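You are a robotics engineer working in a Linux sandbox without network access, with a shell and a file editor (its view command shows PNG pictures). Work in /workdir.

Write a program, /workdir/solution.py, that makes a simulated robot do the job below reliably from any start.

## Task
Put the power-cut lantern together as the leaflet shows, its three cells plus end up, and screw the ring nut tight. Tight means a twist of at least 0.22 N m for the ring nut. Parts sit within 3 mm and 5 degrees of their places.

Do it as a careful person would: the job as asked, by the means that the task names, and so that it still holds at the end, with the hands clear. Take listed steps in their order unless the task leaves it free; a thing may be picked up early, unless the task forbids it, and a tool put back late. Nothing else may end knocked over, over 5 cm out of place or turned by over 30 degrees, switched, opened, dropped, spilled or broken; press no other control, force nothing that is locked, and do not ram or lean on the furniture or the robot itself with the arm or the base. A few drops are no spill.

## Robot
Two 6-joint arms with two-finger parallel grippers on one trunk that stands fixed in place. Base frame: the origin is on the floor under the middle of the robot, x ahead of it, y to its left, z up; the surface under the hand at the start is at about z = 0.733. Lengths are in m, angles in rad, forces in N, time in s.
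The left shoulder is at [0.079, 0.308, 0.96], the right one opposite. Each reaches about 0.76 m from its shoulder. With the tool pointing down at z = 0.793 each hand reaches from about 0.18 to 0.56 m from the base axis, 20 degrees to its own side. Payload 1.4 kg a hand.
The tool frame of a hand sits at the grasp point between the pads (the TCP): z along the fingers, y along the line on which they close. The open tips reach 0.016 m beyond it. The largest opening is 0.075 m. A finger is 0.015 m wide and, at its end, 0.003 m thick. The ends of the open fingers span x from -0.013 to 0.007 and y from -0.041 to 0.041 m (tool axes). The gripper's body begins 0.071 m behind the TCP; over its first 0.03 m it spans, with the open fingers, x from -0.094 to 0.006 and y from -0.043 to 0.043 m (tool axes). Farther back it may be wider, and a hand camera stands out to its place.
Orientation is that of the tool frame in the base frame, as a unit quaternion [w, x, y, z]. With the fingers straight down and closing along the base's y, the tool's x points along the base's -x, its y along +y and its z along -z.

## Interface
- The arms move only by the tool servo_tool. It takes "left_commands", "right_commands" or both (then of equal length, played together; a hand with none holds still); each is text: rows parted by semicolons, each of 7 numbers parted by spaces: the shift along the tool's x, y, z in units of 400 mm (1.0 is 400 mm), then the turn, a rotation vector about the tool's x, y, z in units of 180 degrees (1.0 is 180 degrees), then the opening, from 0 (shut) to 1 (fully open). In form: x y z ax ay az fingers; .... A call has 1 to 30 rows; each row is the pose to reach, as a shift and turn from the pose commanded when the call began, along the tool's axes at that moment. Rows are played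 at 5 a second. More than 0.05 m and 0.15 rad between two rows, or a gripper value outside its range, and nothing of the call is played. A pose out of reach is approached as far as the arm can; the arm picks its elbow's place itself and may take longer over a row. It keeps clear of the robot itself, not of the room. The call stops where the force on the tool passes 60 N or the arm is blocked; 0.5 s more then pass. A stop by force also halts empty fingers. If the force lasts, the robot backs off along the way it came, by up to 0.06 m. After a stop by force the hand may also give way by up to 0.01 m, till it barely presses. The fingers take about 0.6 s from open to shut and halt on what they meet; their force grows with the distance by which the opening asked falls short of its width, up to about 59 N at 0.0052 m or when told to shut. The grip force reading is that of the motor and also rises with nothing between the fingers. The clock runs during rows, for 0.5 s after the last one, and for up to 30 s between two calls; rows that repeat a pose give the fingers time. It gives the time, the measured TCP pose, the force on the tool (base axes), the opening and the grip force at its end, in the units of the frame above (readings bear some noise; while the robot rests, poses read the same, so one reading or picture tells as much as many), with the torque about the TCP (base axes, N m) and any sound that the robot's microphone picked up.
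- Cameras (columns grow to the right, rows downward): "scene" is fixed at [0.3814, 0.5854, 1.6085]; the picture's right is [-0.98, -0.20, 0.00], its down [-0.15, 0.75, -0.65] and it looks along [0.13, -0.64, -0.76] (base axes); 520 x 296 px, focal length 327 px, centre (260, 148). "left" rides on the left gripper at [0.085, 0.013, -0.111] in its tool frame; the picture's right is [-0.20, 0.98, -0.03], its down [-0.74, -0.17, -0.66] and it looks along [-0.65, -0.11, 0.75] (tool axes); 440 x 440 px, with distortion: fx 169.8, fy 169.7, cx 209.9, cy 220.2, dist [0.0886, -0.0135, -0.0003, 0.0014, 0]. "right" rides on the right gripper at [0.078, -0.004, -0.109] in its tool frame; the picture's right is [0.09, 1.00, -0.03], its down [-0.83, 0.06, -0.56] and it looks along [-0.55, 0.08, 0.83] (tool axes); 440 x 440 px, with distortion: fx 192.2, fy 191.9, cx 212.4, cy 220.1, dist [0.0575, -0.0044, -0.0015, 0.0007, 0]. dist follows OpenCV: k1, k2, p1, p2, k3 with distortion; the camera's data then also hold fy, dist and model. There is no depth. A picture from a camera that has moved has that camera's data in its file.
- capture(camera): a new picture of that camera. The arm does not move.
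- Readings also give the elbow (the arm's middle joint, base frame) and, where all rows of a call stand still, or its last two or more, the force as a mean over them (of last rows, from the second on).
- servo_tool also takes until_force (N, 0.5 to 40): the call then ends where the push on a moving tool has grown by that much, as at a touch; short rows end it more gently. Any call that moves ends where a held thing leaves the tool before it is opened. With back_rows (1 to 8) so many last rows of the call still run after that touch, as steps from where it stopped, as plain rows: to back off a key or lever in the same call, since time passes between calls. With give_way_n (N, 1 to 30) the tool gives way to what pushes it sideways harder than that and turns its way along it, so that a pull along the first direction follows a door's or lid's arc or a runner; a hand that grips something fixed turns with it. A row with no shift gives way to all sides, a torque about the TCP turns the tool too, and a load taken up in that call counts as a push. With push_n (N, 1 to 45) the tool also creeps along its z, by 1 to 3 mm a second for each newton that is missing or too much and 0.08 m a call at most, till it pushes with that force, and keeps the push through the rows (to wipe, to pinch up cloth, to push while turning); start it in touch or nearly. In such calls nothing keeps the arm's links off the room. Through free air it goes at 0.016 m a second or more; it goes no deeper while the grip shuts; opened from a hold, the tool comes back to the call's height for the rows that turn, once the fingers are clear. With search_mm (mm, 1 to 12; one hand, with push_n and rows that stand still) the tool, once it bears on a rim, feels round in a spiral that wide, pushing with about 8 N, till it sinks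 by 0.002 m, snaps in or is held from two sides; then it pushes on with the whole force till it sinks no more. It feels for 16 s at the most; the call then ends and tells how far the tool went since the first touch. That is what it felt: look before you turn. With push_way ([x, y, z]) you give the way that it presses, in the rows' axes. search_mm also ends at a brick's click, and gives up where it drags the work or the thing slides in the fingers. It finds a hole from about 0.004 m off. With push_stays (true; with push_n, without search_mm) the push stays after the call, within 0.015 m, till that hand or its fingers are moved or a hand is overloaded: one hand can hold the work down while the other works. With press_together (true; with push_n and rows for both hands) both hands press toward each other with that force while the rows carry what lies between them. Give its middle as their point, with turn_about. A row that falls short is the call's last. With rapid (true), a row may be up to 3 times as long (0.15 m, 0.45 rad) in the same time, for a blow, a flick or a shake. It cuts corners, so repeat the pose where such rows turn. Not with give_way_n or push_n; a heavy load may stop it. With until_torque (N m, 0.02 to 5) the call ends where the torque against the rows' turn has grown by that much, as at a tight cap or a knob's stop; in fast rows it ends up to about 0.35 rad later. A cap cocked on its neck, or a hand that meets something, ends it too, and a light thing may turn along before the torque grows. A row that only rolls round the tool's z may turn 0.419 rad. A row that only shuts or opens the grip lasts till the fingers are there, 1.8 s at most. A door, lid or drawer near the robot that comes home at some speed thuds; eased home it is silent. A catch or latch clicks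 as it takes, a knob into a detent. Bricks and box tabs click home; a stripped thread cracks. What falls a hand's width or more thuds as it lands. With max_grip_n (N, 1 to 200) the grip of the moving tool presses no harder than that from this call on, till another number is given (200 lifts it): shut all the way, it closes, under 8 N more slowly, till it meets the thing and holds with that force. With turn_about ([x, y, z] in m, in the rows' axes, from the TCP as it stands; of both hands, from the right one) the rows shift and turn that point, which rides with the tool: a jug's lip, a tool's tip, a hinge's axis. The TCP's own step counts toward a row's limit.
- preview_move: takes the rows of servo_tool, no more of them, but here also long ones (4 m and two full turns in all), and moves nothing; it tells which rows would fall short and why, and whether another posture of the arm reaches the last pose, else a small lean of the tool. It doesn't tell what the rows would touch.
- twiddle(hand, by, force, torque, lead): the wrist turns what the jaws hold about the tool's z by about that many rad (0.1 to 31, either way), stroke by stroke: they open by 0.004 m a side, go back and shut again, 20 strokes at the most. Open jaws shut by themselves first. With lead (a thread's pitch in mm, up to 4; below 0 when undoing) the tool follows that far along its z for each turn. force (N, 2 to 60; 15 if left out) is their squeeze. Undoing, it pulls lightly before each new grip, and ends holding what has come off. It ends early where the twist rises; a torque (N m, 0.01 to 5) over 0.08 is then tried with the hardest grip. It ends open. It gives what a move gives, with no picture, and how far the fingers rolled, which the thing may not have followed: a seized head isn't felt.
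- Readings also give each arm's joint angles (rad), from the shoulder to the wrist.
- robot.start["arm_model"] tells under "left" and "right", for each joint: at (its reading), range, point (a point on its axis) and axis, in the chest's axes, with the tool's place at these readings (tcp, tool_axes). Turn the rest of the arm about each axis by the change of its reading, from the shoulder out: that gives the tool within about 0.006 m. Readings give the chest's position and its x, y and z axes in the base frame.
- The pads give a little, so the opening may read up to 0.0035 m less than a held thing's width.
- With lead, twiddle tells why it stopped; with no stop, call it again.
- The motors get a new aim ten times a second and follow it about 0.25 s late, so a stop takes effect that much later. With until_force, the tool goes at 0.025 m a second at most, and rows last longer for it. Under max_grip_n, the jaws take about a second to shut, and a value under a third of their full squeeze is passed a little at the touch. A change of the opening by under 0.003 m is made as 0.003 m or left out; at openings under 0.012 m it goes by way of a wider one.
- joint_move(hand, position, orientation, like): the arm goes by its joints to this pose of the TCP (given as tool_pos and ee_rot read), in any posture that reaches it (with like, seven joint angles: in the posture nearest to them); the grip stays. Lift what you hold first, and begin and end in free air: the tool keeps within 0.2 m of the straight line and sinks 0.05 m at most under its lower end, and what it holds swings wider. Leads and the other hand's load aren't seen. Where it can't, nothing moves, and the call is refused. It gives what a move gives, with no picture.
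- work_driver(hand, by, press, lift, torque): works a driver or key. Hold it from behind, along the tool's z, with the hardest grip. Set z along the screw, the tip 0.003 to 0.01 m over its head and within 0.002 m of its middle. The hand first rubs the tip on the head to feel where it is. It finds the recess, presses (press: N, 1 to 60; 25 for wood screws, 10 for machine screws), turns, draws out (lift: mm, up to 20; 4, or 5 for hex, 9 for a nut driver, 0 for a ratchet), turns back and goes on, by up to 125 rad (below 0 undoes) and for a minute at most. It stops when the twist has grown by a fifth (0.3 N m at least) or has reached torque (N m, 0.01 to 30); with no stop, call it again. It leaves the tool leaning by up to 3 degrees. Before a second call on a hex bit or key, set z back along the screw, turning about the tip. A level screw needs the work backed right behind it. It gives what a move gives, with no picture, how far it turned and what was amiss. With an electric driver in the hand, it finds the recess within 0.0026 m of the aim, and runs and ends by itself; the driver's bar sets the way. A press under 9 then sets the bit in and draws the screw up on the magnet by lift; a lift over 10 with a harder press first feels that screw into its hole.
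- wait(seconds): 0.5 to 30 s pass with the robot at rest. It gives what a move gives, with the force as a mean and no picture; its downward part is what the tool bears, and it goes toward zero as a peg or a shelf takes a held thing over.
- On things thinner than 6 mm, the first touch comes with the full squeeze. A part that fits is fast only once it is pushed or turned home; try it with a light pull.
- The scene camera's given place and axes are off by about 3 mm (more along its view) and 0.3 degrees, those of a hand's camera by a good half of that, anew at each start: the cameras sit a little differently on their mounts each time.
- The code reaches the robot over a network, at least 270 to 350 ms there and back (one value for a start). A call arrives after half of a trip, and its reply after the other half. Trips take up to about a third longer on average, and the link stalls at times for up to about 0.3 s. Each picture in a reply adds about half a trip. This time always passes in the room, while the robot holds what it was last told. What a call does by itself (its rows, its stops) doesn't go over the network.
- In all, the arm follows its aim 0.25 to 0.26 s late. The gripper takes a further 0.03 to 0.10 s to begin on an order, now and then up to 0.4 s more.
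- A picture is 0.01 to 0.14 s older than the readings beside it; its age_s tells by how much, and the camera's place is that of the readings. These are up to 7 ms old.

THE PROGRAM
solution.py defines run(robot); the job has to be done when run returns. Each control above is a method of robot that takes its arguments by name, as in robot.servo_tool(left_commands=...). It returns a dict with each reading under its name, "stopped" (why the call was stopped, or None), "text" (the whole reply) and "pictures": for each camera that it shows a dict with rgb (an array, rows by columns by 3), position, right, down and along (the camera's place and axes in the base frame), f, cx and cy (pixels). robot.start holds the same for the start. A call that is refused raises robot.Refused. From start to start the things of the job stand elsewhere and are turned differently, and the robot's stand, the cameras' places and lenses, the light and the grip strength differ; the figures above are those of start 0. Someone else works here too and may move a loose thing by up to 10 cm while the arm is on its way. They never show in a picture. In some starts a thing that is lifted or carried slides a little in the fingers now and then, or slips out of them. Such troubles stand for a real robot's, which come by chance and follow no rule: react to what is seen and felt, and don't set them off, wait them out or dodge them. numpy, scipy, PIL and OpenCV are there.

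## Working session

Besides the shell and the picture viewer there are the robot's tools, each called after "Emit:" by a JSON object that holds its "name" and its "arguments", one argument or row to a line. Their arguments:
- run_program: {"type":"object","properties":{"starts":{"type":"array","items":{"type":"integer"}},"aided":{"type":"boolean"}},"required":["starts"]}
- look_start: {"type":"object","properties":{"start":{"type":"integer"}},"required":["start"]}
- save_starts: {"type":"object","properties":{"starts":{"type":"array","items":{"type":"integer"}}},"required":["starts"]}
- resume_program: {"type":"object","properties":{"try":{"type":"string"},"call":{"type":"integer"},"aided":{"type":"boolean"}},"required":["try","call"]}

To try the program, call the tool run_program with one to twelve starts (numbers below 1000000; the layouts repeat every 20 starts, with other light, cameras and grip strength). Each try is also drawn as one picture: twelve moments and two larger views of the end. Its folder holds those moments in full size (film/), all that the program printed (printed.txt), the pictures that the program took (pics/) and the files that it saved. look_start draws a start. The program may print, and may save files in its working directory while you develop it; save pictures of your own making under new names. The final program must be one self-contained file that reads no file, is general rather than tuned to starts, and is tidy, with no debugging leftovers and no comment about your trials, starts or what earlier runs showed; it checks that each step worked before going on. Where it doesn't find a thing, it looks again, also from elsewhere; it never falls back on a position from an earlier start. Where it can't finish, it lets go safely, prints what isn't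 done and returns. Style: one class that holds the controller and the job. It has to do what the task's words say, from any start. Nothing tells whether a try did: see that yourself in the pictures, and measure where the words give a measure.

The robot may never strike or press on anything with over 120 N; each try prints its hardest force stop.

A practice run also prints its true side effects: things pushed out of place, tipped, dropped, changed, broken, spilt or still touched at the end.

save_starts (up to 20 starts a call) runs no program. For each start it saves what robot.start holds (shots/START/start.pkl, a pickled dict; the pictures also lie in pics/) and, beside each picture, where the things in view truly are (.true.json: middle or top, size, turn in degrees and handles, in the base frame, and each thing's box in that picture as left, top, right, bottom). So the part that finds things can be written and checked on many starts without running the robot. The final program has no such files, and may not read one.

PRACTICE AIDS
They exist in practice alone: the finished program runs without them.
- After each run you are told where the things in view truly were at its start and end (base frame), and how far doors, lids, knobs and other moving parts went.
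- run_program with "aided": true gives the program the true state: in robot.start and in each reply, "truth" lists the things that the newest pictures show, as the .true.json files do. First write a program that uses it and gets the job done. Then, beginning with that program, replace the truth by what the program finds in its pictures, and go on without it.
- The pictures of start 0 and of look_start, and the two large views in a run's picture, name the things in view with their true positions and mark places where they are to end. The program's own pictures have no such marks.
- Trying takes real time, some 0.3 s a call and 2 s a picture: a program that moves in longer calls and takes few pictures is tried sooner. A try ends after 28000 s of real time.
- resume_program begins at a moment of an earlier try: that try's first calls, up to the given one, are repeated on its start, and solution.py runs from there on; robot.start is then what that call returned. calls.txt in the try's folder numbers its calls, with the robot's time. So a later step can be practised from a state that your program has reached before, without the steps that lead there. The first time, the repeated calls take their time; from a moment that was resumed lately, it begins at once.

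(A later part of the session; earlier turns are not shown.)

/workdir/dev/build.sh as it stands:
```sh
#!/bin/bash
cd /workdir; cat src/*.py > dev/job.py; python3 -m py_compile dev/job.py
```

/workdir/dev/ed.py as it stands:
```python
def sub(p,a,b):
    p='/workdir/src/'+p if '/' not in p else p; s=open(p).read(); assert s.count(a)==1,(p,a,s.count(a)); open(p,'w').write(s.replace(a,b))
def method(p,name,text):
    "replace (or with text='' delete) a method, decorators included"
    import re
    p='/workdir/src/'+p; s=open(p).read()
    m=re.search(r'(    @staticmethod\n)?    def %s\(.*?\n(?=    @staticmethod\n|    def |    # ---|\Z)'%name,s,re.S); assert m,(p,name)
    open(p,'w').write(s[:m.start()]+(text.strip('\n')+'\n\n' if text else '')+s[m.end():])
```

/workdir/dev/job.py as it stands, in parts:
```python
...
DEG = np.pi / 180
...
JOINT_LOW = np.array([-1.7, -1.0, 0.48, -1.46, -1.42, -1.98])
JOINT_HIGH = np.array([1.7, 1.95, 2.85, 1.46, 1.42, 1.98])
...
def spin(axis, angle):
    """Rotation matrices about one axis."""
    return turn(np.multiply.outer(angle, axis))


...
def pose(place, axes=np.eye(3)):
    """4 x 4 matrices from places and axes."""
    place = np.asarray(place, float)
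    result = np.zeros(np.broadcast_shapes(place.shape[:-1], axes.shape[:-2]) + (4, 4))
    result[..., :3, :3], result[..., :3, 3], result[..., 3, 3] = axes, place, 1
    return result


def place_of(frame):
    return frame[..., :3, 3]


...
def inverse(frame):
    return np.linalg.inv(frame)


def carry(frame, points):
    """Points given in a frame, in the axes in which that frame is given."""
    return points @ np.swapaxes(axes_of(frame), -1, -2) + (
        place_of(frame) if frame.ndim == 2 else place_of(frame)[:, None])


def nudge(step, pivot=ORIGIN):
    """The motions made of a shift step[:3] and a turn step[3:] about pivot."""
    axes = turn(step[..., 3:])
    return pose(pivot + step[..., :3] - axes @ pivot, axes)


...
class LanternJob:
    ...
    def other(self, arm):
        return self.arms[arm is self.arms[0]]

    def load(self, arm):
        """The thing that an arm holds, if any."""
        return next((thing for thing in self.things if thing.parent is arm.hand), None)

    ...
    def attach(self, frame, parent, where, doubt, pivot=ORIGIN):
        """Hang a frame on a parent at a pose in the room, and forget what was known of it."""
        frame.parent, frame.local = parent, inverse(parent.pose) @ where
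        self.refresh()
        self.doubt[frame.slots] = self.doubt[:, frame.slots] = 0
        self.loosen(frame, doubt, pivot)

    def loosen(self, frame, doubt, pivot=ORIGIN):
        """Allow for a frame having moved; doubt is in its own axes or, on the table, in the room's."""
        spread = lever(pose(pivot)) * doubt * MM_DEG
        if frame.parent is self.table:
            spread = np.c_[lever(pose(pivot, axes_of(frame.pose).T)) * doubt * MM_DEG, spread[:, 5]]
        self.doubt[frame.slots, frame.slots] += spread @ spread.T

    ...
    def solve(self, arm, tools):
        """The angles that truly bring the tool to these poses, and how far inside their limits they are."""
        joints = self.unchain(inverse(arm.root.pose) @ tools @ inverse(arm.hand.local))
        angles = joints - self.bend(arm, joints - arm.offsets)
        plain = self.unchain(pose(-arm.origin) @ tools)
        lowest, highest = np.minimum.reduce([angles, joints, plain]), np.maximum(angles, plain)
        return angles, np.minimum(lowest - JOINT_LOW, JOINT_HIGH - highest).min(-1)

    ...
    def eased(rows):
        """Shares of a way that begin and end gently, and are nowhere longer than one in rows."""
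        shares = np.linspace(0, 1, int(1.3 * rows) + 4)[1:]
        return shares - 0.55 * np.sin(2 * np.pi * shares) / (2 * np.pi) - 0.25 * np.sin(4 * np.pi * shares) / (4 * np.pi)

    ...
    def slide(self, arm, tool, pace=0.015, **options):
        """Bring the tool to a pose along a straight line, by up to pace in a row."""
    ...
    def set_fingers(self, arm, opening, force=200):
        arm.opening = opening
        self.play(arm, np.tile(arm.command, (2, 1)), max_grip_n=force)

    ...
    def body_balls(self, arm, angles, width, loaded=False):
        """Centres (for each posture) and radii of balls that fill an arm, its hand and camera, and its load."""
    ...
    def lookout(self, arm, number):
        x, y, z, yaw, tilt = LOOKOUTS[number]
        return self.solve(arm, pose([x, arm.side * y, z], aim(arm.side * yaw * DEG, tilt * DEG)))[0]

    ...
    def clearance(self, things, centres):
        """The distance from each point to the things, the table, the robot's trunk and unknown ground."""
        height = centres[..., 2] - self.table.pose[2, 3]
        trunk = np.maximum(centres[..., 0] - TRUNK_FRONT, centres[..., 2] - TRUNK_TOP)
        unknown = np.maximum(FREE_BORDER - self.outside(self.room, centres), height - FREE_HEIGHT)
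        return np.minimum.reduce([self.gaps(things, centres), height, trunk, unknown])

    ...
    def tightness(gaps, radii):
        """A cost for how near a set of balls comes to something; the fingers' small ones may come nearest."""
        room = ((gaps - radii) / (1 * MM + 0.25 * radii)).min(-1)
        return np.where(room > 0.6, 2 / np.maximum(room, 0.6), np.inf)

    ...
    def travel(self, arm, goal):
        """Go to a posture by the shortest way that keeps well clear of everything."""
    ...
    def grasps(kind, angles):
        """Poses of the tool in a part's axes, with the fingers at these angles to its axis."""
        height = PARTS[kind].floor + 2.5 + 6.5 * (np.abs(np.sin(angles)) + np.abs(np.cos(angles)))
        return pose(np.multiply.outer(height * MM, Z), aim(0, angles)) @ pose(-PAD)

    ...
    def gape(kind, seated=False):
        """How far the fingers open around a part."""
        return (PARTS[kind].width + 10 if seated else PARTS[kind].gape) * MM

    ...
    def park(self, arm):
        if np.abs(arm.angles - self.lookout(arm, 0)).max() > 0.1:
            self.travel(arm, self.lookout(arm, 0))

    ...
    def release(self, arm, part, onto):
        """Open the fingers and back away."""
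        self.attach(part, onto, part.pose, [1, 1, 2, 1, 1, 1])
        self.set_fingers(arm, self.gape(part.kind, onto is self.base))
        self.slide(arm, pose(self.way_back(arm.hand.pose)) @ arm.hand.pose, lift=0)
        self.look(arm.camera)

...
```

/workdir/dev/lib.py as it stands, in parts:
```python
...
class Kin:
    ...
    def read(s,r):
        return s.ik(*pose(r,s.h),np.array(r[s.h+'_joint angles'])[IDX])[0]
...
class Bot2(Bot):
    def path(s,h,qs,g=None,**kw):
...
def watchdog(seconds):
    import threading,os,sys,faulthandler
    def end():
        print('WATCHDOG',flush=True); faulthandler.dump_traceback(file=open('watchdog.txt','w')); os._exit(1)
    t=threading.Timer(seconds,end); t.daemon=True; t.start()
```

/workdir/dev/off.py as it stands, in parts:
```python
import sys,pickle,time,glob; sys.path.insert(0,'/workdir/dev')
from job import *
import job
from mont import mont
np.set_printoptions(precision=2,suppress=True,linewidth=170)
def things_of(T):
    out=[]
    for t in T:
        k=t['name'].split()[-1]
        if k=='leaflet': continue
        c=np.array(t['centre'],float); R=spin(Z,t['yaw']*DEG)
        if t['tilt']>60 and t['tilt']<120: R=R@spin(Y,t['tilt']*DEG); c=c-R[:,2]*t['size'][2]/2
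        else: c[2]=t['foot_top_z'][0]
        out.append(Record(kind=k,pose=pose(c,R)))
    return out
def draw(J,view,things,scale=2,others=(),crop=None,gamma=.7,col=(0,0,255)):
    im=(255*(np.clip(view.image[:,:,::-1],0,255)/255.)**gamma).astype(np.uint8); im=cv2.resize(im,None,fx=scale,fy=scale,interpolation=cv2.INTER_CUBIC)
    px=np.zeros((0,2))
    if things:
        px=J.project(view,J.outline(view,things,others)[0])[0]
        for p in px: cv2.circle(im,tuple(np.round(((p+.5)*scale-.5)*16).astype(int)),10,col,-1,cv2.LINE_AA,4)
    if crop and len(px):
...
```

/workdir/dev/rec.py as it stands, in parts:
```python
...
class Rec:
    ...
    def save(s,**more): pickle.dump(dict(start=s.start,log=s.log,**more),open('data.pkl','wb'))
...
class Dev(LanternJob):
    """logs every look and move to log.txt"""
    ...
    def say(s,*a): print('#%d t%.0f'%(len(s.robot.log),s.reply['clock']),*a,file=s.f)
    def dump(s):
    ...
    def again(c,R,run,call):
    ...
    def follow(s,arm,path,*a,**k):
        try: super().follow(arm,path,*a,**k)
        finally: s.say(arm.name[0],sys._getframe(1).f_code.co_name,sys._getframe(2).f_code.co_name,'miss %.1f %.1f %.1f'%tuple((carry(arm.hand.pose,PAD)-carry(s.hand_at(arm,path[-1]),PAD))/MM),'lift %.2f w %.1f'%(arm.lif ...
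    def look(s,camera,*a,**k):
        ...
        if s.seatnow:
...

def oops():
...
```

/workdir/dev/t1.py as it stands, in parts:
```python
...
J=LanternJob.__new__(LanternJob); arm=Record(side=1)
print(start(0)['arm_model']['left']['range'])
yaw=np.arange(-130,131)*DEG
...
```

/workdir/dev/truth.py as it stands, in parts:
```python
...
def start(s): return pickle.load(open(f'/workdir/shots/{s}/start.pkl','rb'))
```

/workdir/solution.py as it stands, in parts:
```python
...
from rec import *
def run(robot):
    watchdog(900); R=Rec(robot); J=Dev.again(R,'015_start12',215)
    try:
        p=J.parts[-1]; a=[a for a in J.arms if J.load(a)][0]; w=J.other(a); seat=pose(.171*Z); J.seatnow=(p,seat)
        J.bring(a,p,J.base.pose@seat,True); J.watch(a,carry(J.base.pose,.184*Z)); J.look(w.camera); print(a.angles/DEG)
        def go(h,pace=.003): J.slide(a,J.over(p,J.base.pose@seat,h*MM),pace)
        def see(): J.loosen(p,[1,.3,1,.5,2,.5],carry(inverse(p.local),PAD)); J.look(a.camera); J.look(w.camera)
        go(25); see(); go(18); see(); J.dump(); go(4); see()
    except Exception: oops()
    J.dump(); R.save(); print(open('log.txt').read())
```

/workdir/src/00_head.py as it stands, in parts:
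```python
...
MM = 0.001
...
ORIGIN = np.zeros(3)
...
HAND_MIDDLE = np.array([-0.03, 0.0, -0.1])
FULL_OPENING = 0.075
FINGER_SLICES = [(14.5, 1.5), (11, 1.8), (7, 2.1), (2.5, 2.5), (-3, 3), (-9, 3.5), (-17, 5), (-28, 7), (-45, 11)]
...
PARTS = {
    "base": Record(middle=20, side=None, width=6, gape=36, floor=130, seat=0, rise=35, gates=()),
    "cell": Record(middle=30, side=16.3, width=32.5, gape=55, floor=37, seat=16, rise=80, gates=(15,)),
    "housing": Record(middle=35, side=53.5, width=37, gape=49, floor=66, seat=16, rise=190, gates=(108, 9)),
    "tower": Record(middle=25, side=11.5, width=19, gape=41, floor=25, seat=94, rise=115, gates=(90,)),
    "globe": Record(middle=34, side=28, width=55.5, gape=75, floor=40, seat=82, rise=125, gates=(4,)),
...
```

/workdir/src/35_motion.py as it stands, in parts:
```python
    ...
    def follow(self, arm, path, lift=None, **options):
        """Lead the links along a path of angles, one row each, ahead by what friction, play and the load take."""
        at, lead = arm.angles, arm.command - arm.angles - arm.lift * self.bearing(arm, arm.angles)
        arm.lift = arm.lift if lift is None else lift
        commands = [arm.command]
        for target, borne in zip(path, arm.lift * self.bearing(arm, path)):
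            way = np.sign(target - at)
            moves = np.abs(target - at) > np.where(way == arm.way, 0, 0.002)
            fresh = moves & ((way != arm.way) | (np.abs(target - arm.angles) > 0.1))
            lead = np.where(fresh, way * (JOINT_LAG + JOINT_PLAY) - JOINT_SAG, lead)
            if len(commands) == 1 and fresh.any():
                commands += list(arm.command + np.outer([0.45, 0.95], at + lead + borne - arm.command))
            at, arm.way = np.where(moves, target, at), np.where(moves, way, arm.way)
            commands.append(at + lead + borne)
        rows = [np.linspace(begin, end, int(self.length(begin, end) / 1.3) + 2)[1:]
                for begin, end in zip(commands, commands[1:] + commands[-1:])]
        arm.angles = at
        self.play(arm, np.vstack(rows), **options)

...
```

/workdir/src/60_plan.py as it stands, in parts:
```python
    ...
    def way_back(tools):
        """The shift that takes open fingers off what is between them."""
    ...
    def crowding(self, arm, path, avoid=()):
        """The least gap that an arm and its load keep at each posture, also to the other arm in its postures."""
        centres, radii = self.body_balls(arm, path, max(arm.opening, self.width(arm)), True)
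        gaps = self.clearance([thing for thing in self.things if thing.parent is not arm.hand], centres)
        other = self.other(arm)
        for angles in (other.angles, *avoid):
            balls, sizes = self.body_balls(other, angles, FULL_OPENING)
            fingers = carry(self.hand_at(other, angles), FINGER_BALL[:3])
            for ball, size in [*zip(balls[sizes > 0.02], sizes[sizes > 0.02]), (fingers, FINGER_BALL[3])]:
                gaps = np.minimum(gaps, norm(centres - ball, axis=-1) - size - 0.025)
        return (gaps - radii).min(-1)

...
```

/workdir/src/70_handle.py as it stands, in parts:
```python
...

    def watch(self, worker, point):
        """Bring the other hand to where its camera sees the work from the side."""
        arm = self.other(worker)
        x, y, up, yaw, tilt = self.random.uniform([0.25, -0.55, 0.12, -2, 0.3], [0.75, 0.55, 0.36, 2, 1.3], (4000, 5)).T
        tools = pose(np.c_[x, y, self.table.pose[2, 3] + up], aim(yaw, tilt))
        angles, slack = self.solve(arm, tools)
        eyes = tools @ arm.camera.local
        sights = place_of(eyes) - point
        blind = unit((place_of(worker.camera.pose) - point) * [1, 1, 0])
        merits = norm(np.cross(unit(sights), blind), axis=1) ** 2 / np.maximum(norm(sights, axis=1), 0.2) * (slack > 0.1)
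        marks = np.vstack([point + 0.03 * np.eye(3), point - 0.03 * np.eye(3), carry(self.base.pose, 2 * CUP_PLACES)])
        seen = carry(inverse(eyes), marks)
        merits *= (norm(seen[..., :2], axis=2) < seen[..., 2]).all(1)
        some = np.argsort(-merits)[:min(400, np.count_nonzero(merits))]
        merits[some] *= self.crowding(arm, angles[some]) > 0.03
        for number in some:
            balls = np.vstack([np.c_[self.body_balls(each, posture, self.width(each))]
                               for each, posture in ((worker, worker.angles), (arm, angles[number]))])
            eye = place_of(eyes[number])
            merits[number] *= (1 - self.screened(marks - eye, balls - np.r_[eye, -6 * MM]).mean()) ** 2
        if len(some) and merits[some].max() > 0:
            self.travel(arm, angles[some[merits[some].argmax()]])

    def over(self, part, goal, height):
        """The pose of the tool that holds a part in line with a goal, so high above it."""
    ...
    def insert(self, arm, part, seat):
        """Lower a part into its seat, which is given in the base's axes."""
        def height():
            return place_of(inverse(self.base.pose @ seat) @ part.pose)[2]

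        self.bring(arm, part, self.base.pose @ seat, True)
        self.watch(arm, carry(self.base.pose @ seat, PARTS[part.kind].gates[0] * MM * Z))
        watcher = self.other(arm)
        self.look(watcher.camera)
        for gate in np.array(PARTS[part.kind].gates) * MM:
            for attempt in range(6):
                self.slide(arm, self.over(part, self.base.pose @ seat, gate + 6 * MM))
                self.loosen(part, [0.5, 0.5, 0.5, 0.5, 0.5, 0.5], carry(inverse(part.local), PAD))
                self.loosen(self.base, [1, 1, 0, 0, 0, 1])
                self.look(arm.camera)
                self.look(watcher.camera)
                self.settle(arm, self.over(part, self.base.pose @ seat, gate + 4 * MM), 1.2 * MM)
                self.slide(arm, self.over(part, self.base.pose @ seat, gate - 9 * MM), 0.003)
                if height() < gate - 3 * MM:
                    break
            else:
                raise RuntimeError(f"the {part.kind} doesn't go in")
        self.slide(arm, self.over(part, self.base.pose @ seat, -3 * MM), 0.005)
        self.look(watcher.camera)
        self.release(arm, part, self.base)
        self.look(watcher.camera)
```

View /tmp/a.png

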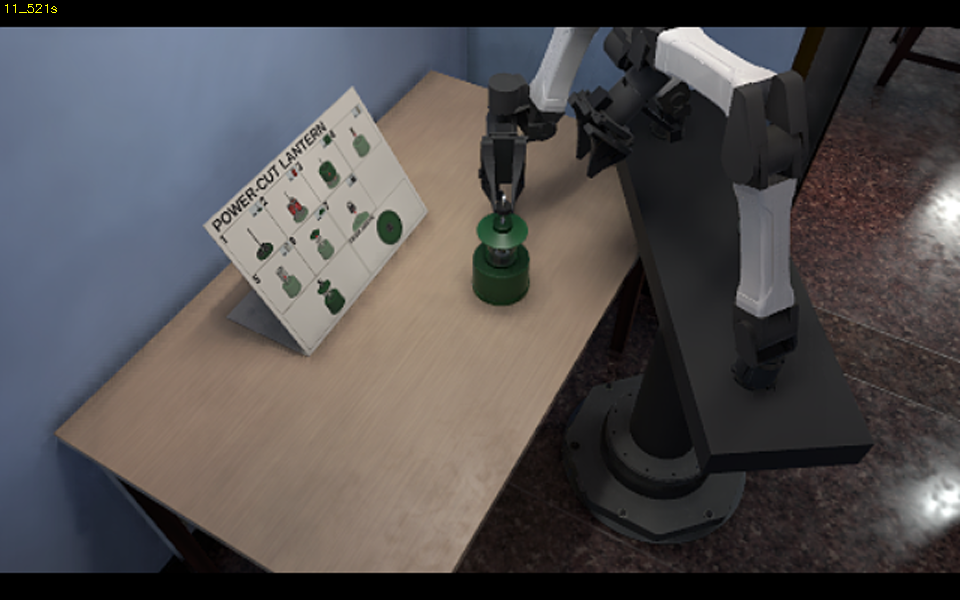

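```bash
cd /workdir; python3 - <<'E'
import sys; sys.path.insert(0,'dev')
from ed import *
sub('60_plan.py','- size - 0.025)','- size - ARM_GAP)')
sub('00_head.py','FULL_OPENING = ','ARM_GAP = 0.06\nFULL_OPENING = ')
sub('70_handle.py','''np.maximum(norm(sights, axis=1), 0.2) * (slack > 0.1)''','''np.maximum(norm(sights, axis=1), 0.22)
        merits *= (slack > 0.1) * np.exp(-0.1 * norm(angles - self.lookout(arm, 0), axis=1) ** 2)''')
sub('70_handle.py','def watch(self, worker, point):','def watch(self, worker, point, postures):')
sub('70_handle.py','self.crowding(arm, angles[some]) >','self.crowding(arm, angles[some], postures) >')
sub('70_handle.py','''        self.watch(arm, carry(self.base.pose @ seat, PARTS[part.kind].gates[0] * MM * Z))
''','''        tool = self.over(part, self.base.pose @ seat, 0)
        self.watch(arm, carry(self.base.pose @ seat, PARTS[part.kind].gates[0] * MM * Z),
                   self.solve(arm, pose([ORIGIN, self.way_back(tool)]) @ tool)[0])
''')
E
dev/build.sh; sed -i 's/,.184\*Z));/,.184*Z),[]);/' solution.py
```

```text
(no output)
```

Emit:
{"name": "resume_program", "arguments": {
  "try": "015_start12",
  "call": 215,
  "aided": true
}}

```text
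start 12: the program ran to its end; ended at 527 s after 14 calls; force stops 0; side effects: ln nut is still touched; picture: runs/017_start12/film.png
truly, at the start (base frame, m): lantern base middle [0.425, -0.02, 0.816], turned -92.0 degrees; dry cell middle [0.446, 0.221, 0.755], turned 2.0 degrees; dry cell middle [0.486, 0.178, 0.755], turned 162.0 degrees; dry cell middle [0.558, 0.364, 0.755], turned -132.0 degrees; battery housing middle [0.605, 0.124, 0.763], turned -25.0 degrees; light tower middle [0.187, -0.14, 0.749], turned -116.0 degrees; lantern globe middle [0.308, 0.116, 0.758], turned -96.0 degrees; lantern hood middle [0.342, -0.196, 0.738], turned -96.0 degrees; ring nut middle [0.496, -0.23, 0.738], turned -44.0 degrees
truly, at the end (base frame, m): lantern base middle [0.426, -0.02, 0.816], turned -92.0 degrees; battery housing middle [0.426, -0.02, 0.779], turned -32.0 degrees; light tower middle [0.425, -0.019, 0.843], turned 46.0 degrees; lantern globe middle [0.426, -0.02, 0.84], turned -145.0 degrees; lantern hood middle [0.426, -0.021, 0.882], turned -67.0 degrees; ring nut middle [0.426, -0.019, 0.926], turned -93.0 degrees; leaflet middle [0.753, -0.101, 0.857], turned -122.0 degrees
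[ 16.8853  31.7418 125.1569 -66.451   68.886    1.8221]
#217 t509 r travel bring miss 0.9 0.1 1.2 lift 0.46 w 27.3 F [0.4, 0.3, 2.5]  rel 0.4 0.3 42.3 tilt -0.2 -0.1 
#218 t509 look right fix 0.8 -0.0 1.0  rel 1.2 0.2 43.3 tilt -0.4 -0.2  true -0 -0 44
#219 t514 l travel watch miss 0.8 -0.4 -0.7 lift 0.00 w 45.6 F [-2.8, 2.2, -3.2]  rel 1.2 0.3 43.7 tilt -0.6 -0.3 
#220 t514 look left fix 1.1 0.9 0.5  rel 1.2 0.2 43.7 tilt -0.6 -0.3  true -0 -0 44
#221 t518 r slide go miss -1.1 0.3 -0.6 lift 0.44 w 27.3 F [0.5, 0.1, 2.3]  rel -1.1 0.3 24.4 tilt -0.1 0.1 
#222 t518 look right fix 0.1 -0.1 0.9  rel -1.1 0.2 25.1 tilt 0.7 -1.0  true -2 -0 26
#223 t518 look left fix -0.2 0.4 0.1  rel -1.1 0.2 25.1 tilt 0.7 -1.0  true -2 -0 26
#224 t522 r slide go miss -0.8 0.0 -0.5 lift 0.44 w 27.3 F [-3.3, -1.5, 1.6]  rel -0.9 0.0 17.5 tilt 0.6 -0.1 
#225 t522 look right fix -0.2 -0.8 -1.3  rel -1.2 -0.8 16.0 tilt 1.0 -0.8  true -2 -0 17
#226 t522 look left fix -0.2 0.2 0.1  rel -1.2 -0.6 16.0 tilt 1.1 -1.0  true -2 -0 17
#227 t526 r slide go miss 1.5 0.7 5.2 lift 0.44 w 27.3 F [-4.7, -3.7, 4.3]  rel 1.6 0.8 9.2 tilt -0.4 -0.3 
#228 t526 look right fix 0.0 -0.6 1.5  rel 1.5 0.3 10.7 tilt -0.6 -0.2  true -0 1 12
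#229 t526 look left fix -0.1 0.1 0.1  rel 1.5 0.2 10.6 tilt -0.6 -0.3  true -0 1 12
```

```bash
cd /workdir; sed -i "s/'F',s.reply\[arm.name+'_wrist_force'\]/'Fz %.0f Mz %.2f'%(s.reply[arm.name+'_wrist_force'][2],s.reply[arm.name+'_moment'][2])/" dev/rec.py; cat > solution.py <<'E'
import sys; sys.path.insert(0,'/workdir/dev')
from rec import *
def run(robot):
    watchdog(900); R=Rec(robot); J=Dev.again(R,'017_start12',229)
    try:
        p=J.parts[-1]; a=[a for a in J.arms if J.load(a)][0]; w=J.other(a); seat=pose(.171*Z); J.seatnow=(p,seat)
        def see(): J.loosen(p,[1,.3,1,.5,2,.5],carry(inverse(p.local),PAD)); J.look(a.camera); J.say([(t['centre'],t['yaw'],t['tilt']) for t in R.truth if t['name'].split()[-1] in('nut','base')])
        J.park(w)
        for k in range(4):
            T=J.over(p,J.base.pose@seat,7*MM); tools=nudge(np.outer(-40*DEG*J.eased(8),[0,0,0,0,0,1]),place_of(J.base.pose))@T
            q,sl=J.solve(a,tools); J.say(sl.min())
            if sl.min()<-.05: break
            J.follow(a,q,lift=1.0*-1); see()
        J.dump(); J.release(a,p,J.base); J.look(a.camera); J.say([(t['centre'],t['yaw'],t['tilt']) for t in R.truth if 'nut' in t['name']])
    except Exception: oops()
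    J.dump(); R.save(); print(open('log.txt').read())
E
tail -3 runs/017_start12/calls.txt | cut -c1-100
```

```text
227 525.7 s servo_tool
228 526.0 s capture
229 526.7 s capture
```

Emit:
{"name": "resume_program", "arguments": {
  "try": "017_start12",
  "call": 229,
  "aided": true
}}

```text
start 12: the program ran to its end; ended at 547 s after 9 calls; force stops 0; side effects: none; picture: runs/018_start12/film.png
truly, at the start (base frame, m): lantern base middle [0.425, -0.02, 0.816], turned -92.0 degrees; dry cell middle [0.446, 0.221, 0.755], turned 2.0 degrees; dry cell middle [0.486, 0.178, 0.755], turned 162.0 degrees; dry cell middle [0.558, 0.364, 0.755], turned -132.0 degrees; battery housing middle [0.605, 0.124, 0.763], turned -25.0 degrees; light tower middle [0.187, -0.14, 0.749], turned -116.0 degrees; lantern globe middle [0.308, 0.116, 0.758], turned -96.0 degrees; lantern hood middle [0.342, -0.196, 0.738], turned -96.0 degrees; ring nut middle [0.496, -0.23, 0.738], turned -44.0 degrees
truly, at the end (base frame, m): lantern base middle [0.426, -0.02, 0.816], turned -92.0 degrees; battery housing middle [0.426, -0.02, 0.779], turned -32.0 degrees; light tower middle [0.425, -0.019, 0.843], turned 46.0 degrees; lantern globe middle [0.426, -0.02, 0.84], turned -146.0 degrees; lantern hood middle [0.425, -0.02, 0.882], turned -67.0 degrees; ring nut middle [0.426, -0.02, 0.919], turned -171.0 degrees; leaflet middle [0.753, -0.101, 0.857], turned -122.0 degrees
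#230 t531 l travel park miss -1.9 -0.6 2.9 lift 0.00 w 45.6 Fz 2 Mz 0.06  rel 1.6 0.2 10.7 tilt -0.8 -0.3 
#230 t531 0.04725064802498635
#231 t535 r run <module> miss -0.6 -0.7 -1.9 lift -1.00 w 27.3 Fz -4 Mz 0.07  rel -0.5 0.1 4.3 tilt 0.6 0.2 
#232 t535 look right fix 0.3 -1.7 -1.0  rel -0.4 -1.5 3.3 tilt 0.6 0.1  true -0 -0 5
#232 t535 [([0.426, -0.02, 0.816], -92.0, 0), ([0.426, -0.02, 0.919], -132.0, 0)]
#232 t535 0.03804243018828779
#233 t540 r run <module> miss -1.0 -1.0 -4.0 lift -1.00 w 27.3 Fz 2 Mz 0.08  rel -0.4 -0.1 3.2 tilt 0.9 -0.3 
#234 t540 look right fix 0.4 -0.4 0.2  rel -0.0 -0.4 3.4 tilt 1.0 -0.2  true -0 -0 5
#234 t540 [([0.426, -0.02, 0.816], -92.0, 0), ([0.426, -0.02, 0.919], -171.0, 0)]
#234 t540 -0.6001191448086898
#236 t546 r slide release miss -0.3 0.3 2.1 lift 0.00 w 38.0 Fz -4 Mz 0.06  rel -0.0 -0.4 3.4 tilt 1.0 -0.2 
#237 t546 look right fix 1.5 1.2 0.4  rel -0.2 0.8 1.7 tilt 0.8 0.2  true -0 -0 5
#238 t546 look right fix 0.3 0.2 0.1  rel -0.1 1.1 1.5 tilt 0.8 0.2  true -0 -0 5
#238 t546 [([0.426, -0.02, 0.919], -171.0, 0)]
```

```bash
cd /workdir; cat > src/80_nut.py <<'E'
    # ---------------------------------------------------------------- screwing

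    def on_nut(self, nut, yaws, tilt):
        """Poses of the tool that grip the nut on the rod."""
        axis = carry(self.base.pose, place_of(nut.local) * Z)
        return pose(axis + 1 * MM * Z, spin(Z, yaws)) @ self.grasps("nut", tilt)

    def best_stroke(self, nut):
        """The arm, tilt and first and last yaw of a long and nearly upright clockwise stroke."""
        yaws, strokes = np.arange(200, -200, -5) * DEG, [Record(merit=-np.inf)]
        for arm in self.arms:
            for tilt in np.arange(0, 65, 5) * DEG:
                tools = self.on_nut(nut, yaws, tilt)
                angles, slack = self.solve(arm, tools)
                centres, radii = self.body_balls(arm, angles, self.gape("nut", True))
                free = (slack > 0.03) & np.isfinite(self.tightness(self.clearance((), centres), radii))
                free &= np.abs(yaws - angles[:, 0]) < np.pi
                for first, last in np.flatnonzero(np.diff(np.r_[0, free, 0])).reshape(-1, 2) - [0, 1]:
                    strokes.append(Record(merit=np.log(yaws[first] - yaws[last] + 0.01) - tilt,
                                          arm=arm, tilt=tilt, first=yaws[first], last=yaws[last]))
        return max(strokes, key=lambda stroke: stroke.merit)

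    def circle(self, nut, stroke, begin, end, **options):
        """Lead the hand around the rod from one yaw to another."""
        yaws = begin + (end - begin) * self.eased(abs(end - begin) / 0.13)
        self.follow(stroke.arm, self.solve(stroke.arm, self.on_nut(nut, yaws, stroke.tilt))[0], **options)

E
dev/build.sh; cat > solution.py <<'E'
import sys; sys.path.insert(0,'/workdir/dev')
from rec import *
def run(robot):
    watchdog(1500); R=Rec(robot); J=Dev.again(R,'018_start12',238)
    try:
        p=J.parts[-1]; J.attach(p,J.base,pose(place_of(J.base.pose)+.176*Z,spin(Z,-171*DEG)),[.3,.3,1,.3,.3,3])
        S=J.best_stroke(p); a=S.arm; print(a.name,S.tilt/DEG,S.first/DEG,S.last/DEG)
        J.park(J.other(a)); T=J.on_nut(p,S.first,S.tilt); a.opening=.044
        J.travel(a,J.solve(a,pose(J.way_back(T)*.7)@T)[0]); J.look(a.camera); J.slide(a,J.on_nut(p,S.first,S.tilt),.008)
        for k in range(15):
            J.dump(); J.set_fingers(a,0,30); J.attach(p,a.hand,p.pose,[1,1,1,1,1,5]); J.circle(p,S,S.first,S.last,lift=-1.)
            J.attach(p,J.base,p.pose,[1,1,1,1,1,5]); J.set_fingers(a,.044); J.circle(p,S,S.last,S.first,lift=0); J.loosen(J.base,[1,1,0,0,0,1]); J.look(a.camera)
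            J.say([(t['centre'],t['yaw'],t['tilt']) for t in R.truth if t['name'].split()[-1] in('nut','base')])
    except Exception: oops()
    J.dump(); R.save()
E
```

```text
(no output)
```

Emit:
{"name": "resume_program", "arguments": {
  "try": "018_start12",
  "call": 238,
  "aided": true
}}

```text
start 12: the program ran to its end; ended at 558 s after 3 calls; force stops 0; side effects: none; picture: runs/019_start12/film.png
truly, at the start (base frame, m): lantern base middle [0.425, -0.02, 0.816], turned -92.0 degrees; dry cell middle [0.446, 0.221, 0.755], turned 2.0 degrees; dry cell middle [0.486, 0.178, 0.755], turned 162.0 degrees; dry cell middle [0.558, 0.364, 0.755], turned -132.0 degrees; battery housing middle [0.605, 0.124, 0.763], turned -25.0 degrees; light tower middle [0.187, -0.14, 0.749], turned -116.0 degrees; lantern globe middle [0.308, 0.116, 0.758], turned -96.0 degrees; lantern hood middle [0.342, -0.196, 0.738], turned -96.0 degrees; ring nut middle [0.496, -0.23, 0.738], turned -44.0 degrees
truly, at the end (base frame, m): lantern base middle [0.426, -0.02, 0.816], turned -92.0 degrees; battery housing middle [0.426, -0.02, 0.779], turned -32.0 degrees; light tower middle [0.425, -0.019, 0.843], turned 46.0 degrees; lantern globe middle [0.426, -0.02, 0.84], turned -146.0 degrees; lantern hood middle [0.425, -0.02, 0.882], turned -67.0 degrees; ring nut middle [0.426, -0.02, 0.919], turned -171.0 degrees; leaflet middle [0.753, -0.101, 0.857], turned -122.0 degrees
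right 14.999999999999998 110.0 -35.0
  #240 right hand out of reach, approached as far as the arm can: row 19 (row 19: joint 4 at its end (1 is at the shoulder); short by 0.023 m and 0.07 rad)
EXC run:9 > travel:1021 > follow:429 > play:387 RuntimeError('a pose was out of reach')
```

```bash
cd /workdir; sed -E 's/tilt [-0-9. ]*//; s/ t[0-9]+ / /' runs/019_start12/log.txt; grep -v '^$' runs/019_start12/printed.txt | head -5 | cut -c1-300
```

```text
#241 r travel run miss -7.7 -4.4 47.3 lift 0.00 w 44.1 Fz -0 Mz -0.03  rel -0.0 -0.0 5.0 
right 14.999999999999998 110.0 -35.0
  #240 right hand out of reach, approached as far as the arm can: row 19 (row 19: joint 4 at its end (1 is at the shoulder); short by 0.023 m and 0.07 rad)
EXC run:9 > travel:1021 > follow:429 > play:387 RuntimeError('a pose was out of reach')
```

```bash
cd /workdir; python3 - <<'E'
import sys; sys.path.insert(0,'dev')
from ed import *
sub('35_motion.py','commands.append(at + lead + borne)','commands.append(np.clip(at + lead + borne, JOINT_LOW - 0.09, JOINT_HIGH + 0.09))')
sub('/workdir/solution.py','T=J.on_nut(p,S.first,S.tilt);','mid=(S.first+S.last)/2; T=J.on_nut(p,mid,S.tilt+.35);')
sub('/workdir/solution.py','J.slide(a,J.on_nut(p,S.first,S.tilt),.008)','J.slide(a,J.on_nut(p,mid,S.tilt),.008); J.circle(p,S,mid,S.first)')
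import pickle; print(pickle.load(open('shots/0/start.pkl','rb'))['arm_model']['left']['range'])
E
dev/build.sh
```

```text
[[-2.58309, 3.01942], [-1.53589, 2.05949], [0.0, 0.0], [0.03491, 3.05433], [-1.53589, 1.53589], [0.03491, 3.10669], [-2.05949, 2.05949]]
```

Emit:
{"name": "resume_program", "arguments": {
  "try": "018_start12",
  "call": 238,
  "aided": true
}}

```text
start 12: the program ran to its end; ended at 575 s after 8 calls; force stops 0; side effects: ln nut is still touched; picture: runs/020_start12/film.png
truly, at the start (base frame, m): lantern base middle [0.425, -0.02, 0.816], turned -92.0 degrees; dry cell middle [0.446, 0.221, 0.755], turned 2.0 degrees; dry cell middle [0.486, 0.178, 0.755], turned 162.0 degrees; dry cell middle [0.558, 0.364, 0.755], turned -132.0 degrees; battery housing middle [0.605, 0.124, 0.763], turned -25.0 degrees; light tower middle [0.187, -0.14, 0.749], turned -116.0 degrees; lantern globe middle [0.308, 0.116, 0.758], turned -96.0 degrees; lantern hood middle [0.342, -0.196, 0.738], turned -96.0 degrees; ring nut middle [0.496, -0.23, 0.738], turned -44.0 degrees
truly, at the end (base frame, m): lantern base middle [0.55, 0.085, 0.816], turned 160.0 degrees; battery housing middle [0.549, 0.085, 0.779], turned -140.0 degrees; light tower middle [0.55, 0.085, 0.843], turned -63.0 degrees; lantern globe middle [0.55, 0.085, 0.84], turned 97.0 degrees; lantern hood middle [0.55, 0.085, 0.882], turned 163.0 degrees; ring nut middle [0.55, 0.085, 0.919], turned 43.0 degrees; leaflet middle [0.753, -0.101, 0.857], turned -122.0 degrees
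right 14.999999999999998 110.0 -35.0
  #246 stops so far: 1 / stopped in row 2 (right hand): the arm was blocked (hand on something outside); the commanded pose is now the measured one
EXC run:12 > set_fingers:465 > play:387 RuntimeError('stopped in row 2 (right hand): the arm was blocked (hand on something outside); the commanded pose is now the measured one')
```

```bash
cd /workdir; sed -E 's/tilt [-0-9. ]*//; s/ t[0-9]+ / /; s/circle run //; s/lift [-0-9.]* //' runs/020_start12/log.txt
```

```text
#239 r travel run miss 1.0 -0.0 1.0 w 44.1 Fz 2 Mz -0.06  rel -0.0 -0.0 5.0 
#240 look right fix 1.6 0.0 0.4  rel 0.2 -0.2 4.0 true -0 -0 5
#241 r slide run miss -1.8 0.1 0.7 w 44.1 Fz -2 Mz -0.06  rel 0.2 -0.2 4.0 
#242 r miss -0.8 -1.1 1.8 w 44.1 Fz -3 Mz -0.05  rel 0.2 -0.2 4.0 
#245 r miss 103.0 44.0 143.2 w 27.7 Fz 28 Mz 0.19  rel 109.1 45.2 -6.1 
```

```bash
cd /workdir; python3 - <<'E'
import sys; sys.path.insert(0,'dev')
from ed import *
sub('80_nut.py','place_of(nut.local) * Z','place_of(inverse(self.base.pose) @ nut.pose) * Z')
sub('35_motion.py','JOINT_LOW - 0.09, JOINT_HIGH + 0.09','JOINT_LOW - 0.07, JOINT_HIGH + 0.07')
E
dev/build.sh
```

```text
(no output)
```

Emit:
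{"name": "resume_program", "arguments": {
  "try": "018_start12",
  "call": 238,
  "aided": true
}}

```text
start 12: the program ran to its end; ended at 847 s after 103 calls; force stops 0; side effects: ln nut is still touched; picture: runs/021_start12/film.png
truly, at the start (base frame, m): lantern base middle [0.425, -0.02, 0.816], turned -92.0 degrees; dry cell middle [0.446, 0.221, 0.755], turned 2.0 degrees; dry cell middle [0.486, 0.178, 0.755], turned 162.0 degrees; dry cell middle [0.558, 0.364, 0.755], turned -132.0 degrees; battery housing middle [0.605, 0.124, 0.763], turned -25.0 degrees; light tower middle [0.187, -0.14, 0.749], turned -116.0 degrees; lantern globe middle [0.308, 0.116, 0.758], turned -96.0 degrees; lantern hood middle [0.342, -0.196, 0.738], turned -96.0 degrees; ring nut middle [0.496, -0.23, 0.738], turned -44.0 degrees
truly, at the end (base frame, m): lantern base middle [0.42, -0.018, 0.816], turned 27.0 degrees; battery housing middle [0.421, -0.018, 0.779], turned 87.0 degrees; light tower middle [0.42, -0.018, 0.843], turned 165.0 degrees; lantern globe middle [0.421, -0.018, 0.84], turned -27.0 degrees; lantern hood middle [0.421, -0.018, 0.882], turned 52.0 degrees; ring nut middle [0.42, -0.018, 0.915], turned 10.0 degrees; leaflet middle [0.753, -0.101, 0.857], turned -122.0 degrees
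right 14.999999999999998 110.0 -35.0
  #341 stopped in row 2 (right hand): the held thing left the tool; the commanded pose is now the measured one
EXC run:11 > set_fingers:465 > play:387 RuntimeError('stopped in row 2 (right hand): the held thing left the tool; the commanded pose is now the measured one')
```

```bash
cd /workdir; sed -E 's/tilt [-0-9. ]*//; s/ t[0-9]+ / /; s/circle run //; s/lift [-0-9.]* //; s/look right fix//' runs/021_start12/log.txt
```

```text
#239 r travel run miss 0.9 0.1 0.5 w 44.1 Fz 2 Mz -0.06  rel -0.0 -0.0 5.0 
#240  1.7 -0.2 0.4  rel 0.2 -0.2 3.9 true -0 -0 5
#241 r slide run miss -1.3 -0.3 0.2 w 44.1 Fz -2 Mz -0.06  rel 0.2 -0.2 3.9 
#242 r miss -0.9 -1.6 -0.2 w 44.1 Fz -3 Mz -0.05  rel 0.2 -0.2 3.9 
#245 r miss -1.6 0.5 1.0 w 26.5 Fz 1 Mz 0.07  rel -0.9 0.3 3.5 
#248 r miss -1.3 -1.4 2.1 w 44.5 Fz -2 Mz -0.03  rel -0.9 0.3 3.5 
#249  0.4 -0.3 -0.2  rel 0.6 -0.1 2.7 true -0 -0 5
#249 [([0.426, -0.02, 0.816], -92.0, 0), ([0.426, -0.02, 0.918], 43.0, 0)]
#252 r miss -1.1 0.5 2.5 w 26.7 Fz -1 Mz 0.05  rel 0.3 -0.4 2.3 
#255 r miss -0.3 -1.2 1.8 w 43.7 Fz -1 Mz -0.08  rel 0.3 -0.4 2.3 
#256  0.5 -0.1 -0.5  rel 1.0 -0.6 2.4 true -0 -0 4
#256 [([0.426, -0.02, 0.816], -92.0, 0), ([0.426, -0.02, 0.918], -102.0, 0)]
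#259 r miss -1.0 0.5 0.9 w 26.9 Fz 0 Mz 0.05  rel -0.5 -0.1 2.4 
#262 r miss -0.0 -0.9 2.0 w 43.9 Fz -1 Mz -0.05  rel -0.5 -0.1 2.4 
#263  -0.1 -0.3 -0.2  rel 0.7 -0.1 2.0 true -0 -0 4
#263 [([0.426, -0.02, 0.816], -92.0, 0), ([0.426, -0.02, 0.918], 113.0, 0)]
#266 r miss -0.1 0.1 2.1 w 26.9 Fz -1 Mz 0.10  rel 0.3 -1.8 2.1 
#269 r miss -0.7 -1.3 2.3 w 43.9 Fz -2 Mz -0.03  rel 0.3 -1.8 2.1 
#270  0.3 -0.2 -0.1  rel 1.2 -1.0 2.3 true -0 -0 3
#270 [([0.426, -0.02, 0.816], -92.0, 0), ([0.426, -0.02, 0.917], -31.0, 0)]
#273 r miss -1.0 0.7 1.0 w 26.5 Fz 0 Mz 0.09  rel -1.1 0.4 2.0 
#276 r miss -0.5 -0.9 2.0 w 43.5 Fz -2 Mz -0.08  rel -1.1 0.4 2.0 
#277  0.3 -0.2 -0.0  rel 0.6 -0.2 1.2 true -0 -0 3
#277 [([0.426, -0.02, 0.816], -92.0, 0), ([0.426, -0.02, 0.917], -173.0, 0)]
#280 r miss 0.3 -0.2 2.6 w 26.5 Fz 1 Mz 0.06  rel 1.2 -0.9 0.4 
#283 r miss -0.6 -0.5 1.1 w 44.5 Fz -2 Mz -0.10  rel 1.2 -0.9 0.4 
#284  0.2 0.1 -0.5  rel 1.1 -1.2 0.8 true -0 -0 3
#284 [([0.426, -0.02, 0.816], -92.0, 0), ([0.426, -0.02, 0.916], 42.0, 0)]
#287 r miss 0.2 -0.3 -0.2 w 26.7 Fz -0 Mz 0.10  rel -0.7 0.6 0.8 
#290 r miss -1.0 -1.2 1.9 w 43.7 Fz -2 Mz -0.02  rel -0.7 0.6 0.8 
#291  -0.1 -0.0 -0.5  rel 0.7 0.2 -0.1 true -0 -0 2
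#291 [([0.426, -0.02, 0.816], -92.0, 0), ([0.426, -0.02, 0.916], -105.0, 0)]
#294 r miss 0.8 -0.6 2.2 w 26.9 Fz 0 Mz 0.10  rel 1.0 -1.7 -0.4 
#297 r miss 0.1 -0.6 1.7 w 43.9 Fz -2 Mz -0.02  rel 1.0 -1.7 -0.4 
#298  0.1 0.0 -0.4  rel 1.4 -0.9 0.1 true -0 -0 2
#298 [([0.425, -0.02, 0.816], -92.0, 0), ([0.425, -0.02, 0.916], 109.0, 0)]
#301 r miss 0.0 -0.4 0.6 w 27.1 Fz -0 Mz 0.08  rel -0.7 -0.3 -0.0 
#304 r miss -0.2 -1.1 1.5 w 44.1 Fz -2 Mz -0.03  rel -0.7 -0.3 -0.0 
#305  0.2 -0.2 0.0  rel 0.3 -0.3 -0.8 true -0 -0 1
#305 [([0.425, -0.02, 0.816], -92.0, 0), ([0.425, -0.02, 0.915], -35.0, 0)]
#308 r miss -2.9 1.2 1.7 w 26.2 Fz -1 Mz 0.22  rel -1.8 1.0 -1.7 
#311 r miss 0.3 -0.6 1.5 w 44.3 Fz -1 Mz -0.05  rel -1.8 1.0 -1.7 
#312  3.2 -2.0 -0.4  rel 0.2 0.4 -1.7 true -0 -0 1
#312 [([0.42, -0.017, 0.816], -152.0, 0), ([0.42, -0.017, 0.915], -168.0, 0)]
#315 r miss -0.2 1.1 0.7 w 27.1 Fz 0 Mz 0.28  rel 8.0 -1.9 -1.8 
#318 r miss -0.4 -0.5 2.2 w 44.1 Fz -3 Mz -0.06  rel 8.0 -1.9 -1.8 
#319  -4.6 0.0 0.3  rel 4.2 -2.3 -0.7 true -0 -0 1
#319 [([0.43, -0.019, 0.816], 66.0, 0), ([0.43, -0.019, 0.915], 50.0, 0)]
#322 r miss -1.1 0.5 2.0 w 26.0 Fz 0 Mz 0.23  rel -12.2 -2.4 -1.4 
#325 r miss -1.3 -1.4 2.2 w 44.1 Fz -2 Mz -0.04  rel -12.2 -2.4 -1.4 
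#326  5.1 -0.7 2.2  rel -10.2 -1.7 -2.2 true -0 -0 1
#326 [([0.416, -0.017, 0.816], -63.0, 0), ([0.416, -0.017, 0.915], -79.0, 0)]
#329 r miss 0.7 0.8 4.2 w 26.9 Fz 0 Mz 0.25  rel 16.0 6.4 -4.4 
#332 r miss 3.5 -3.1 3.5 w 43.9 Fz -2 Mz -0.06  rel 16.0 6.4 -4.4 
#333  -4.6 -1.5 0.1  rel 15.4 6.7 -4.3 true -0 -0 1
#333 [([0.433, -0.018, 0.816], 155.0, 0), ([0.433, -0.018, 0.915], 138.0, 0)]
#336 r miss -0.9 0.7 3.7 w 26.2 Fz 0 Mz 0.26  rel -10.7 -18.3 -5.1 
#339 r miss -1.2 -1.8 2.8 w 44.3 Fz -2 Mz -0.03  rel -10.7 -18.3 -5.1 
#340  3.2 0.8 -0.7  rel -11.2 -17.7 -4.5 true -0 -0 1
#340 [([0.42, -0.018, 0.816], 27.0, 0), ([0.42, -0.018, 0.915], 10.0, 0)]
```

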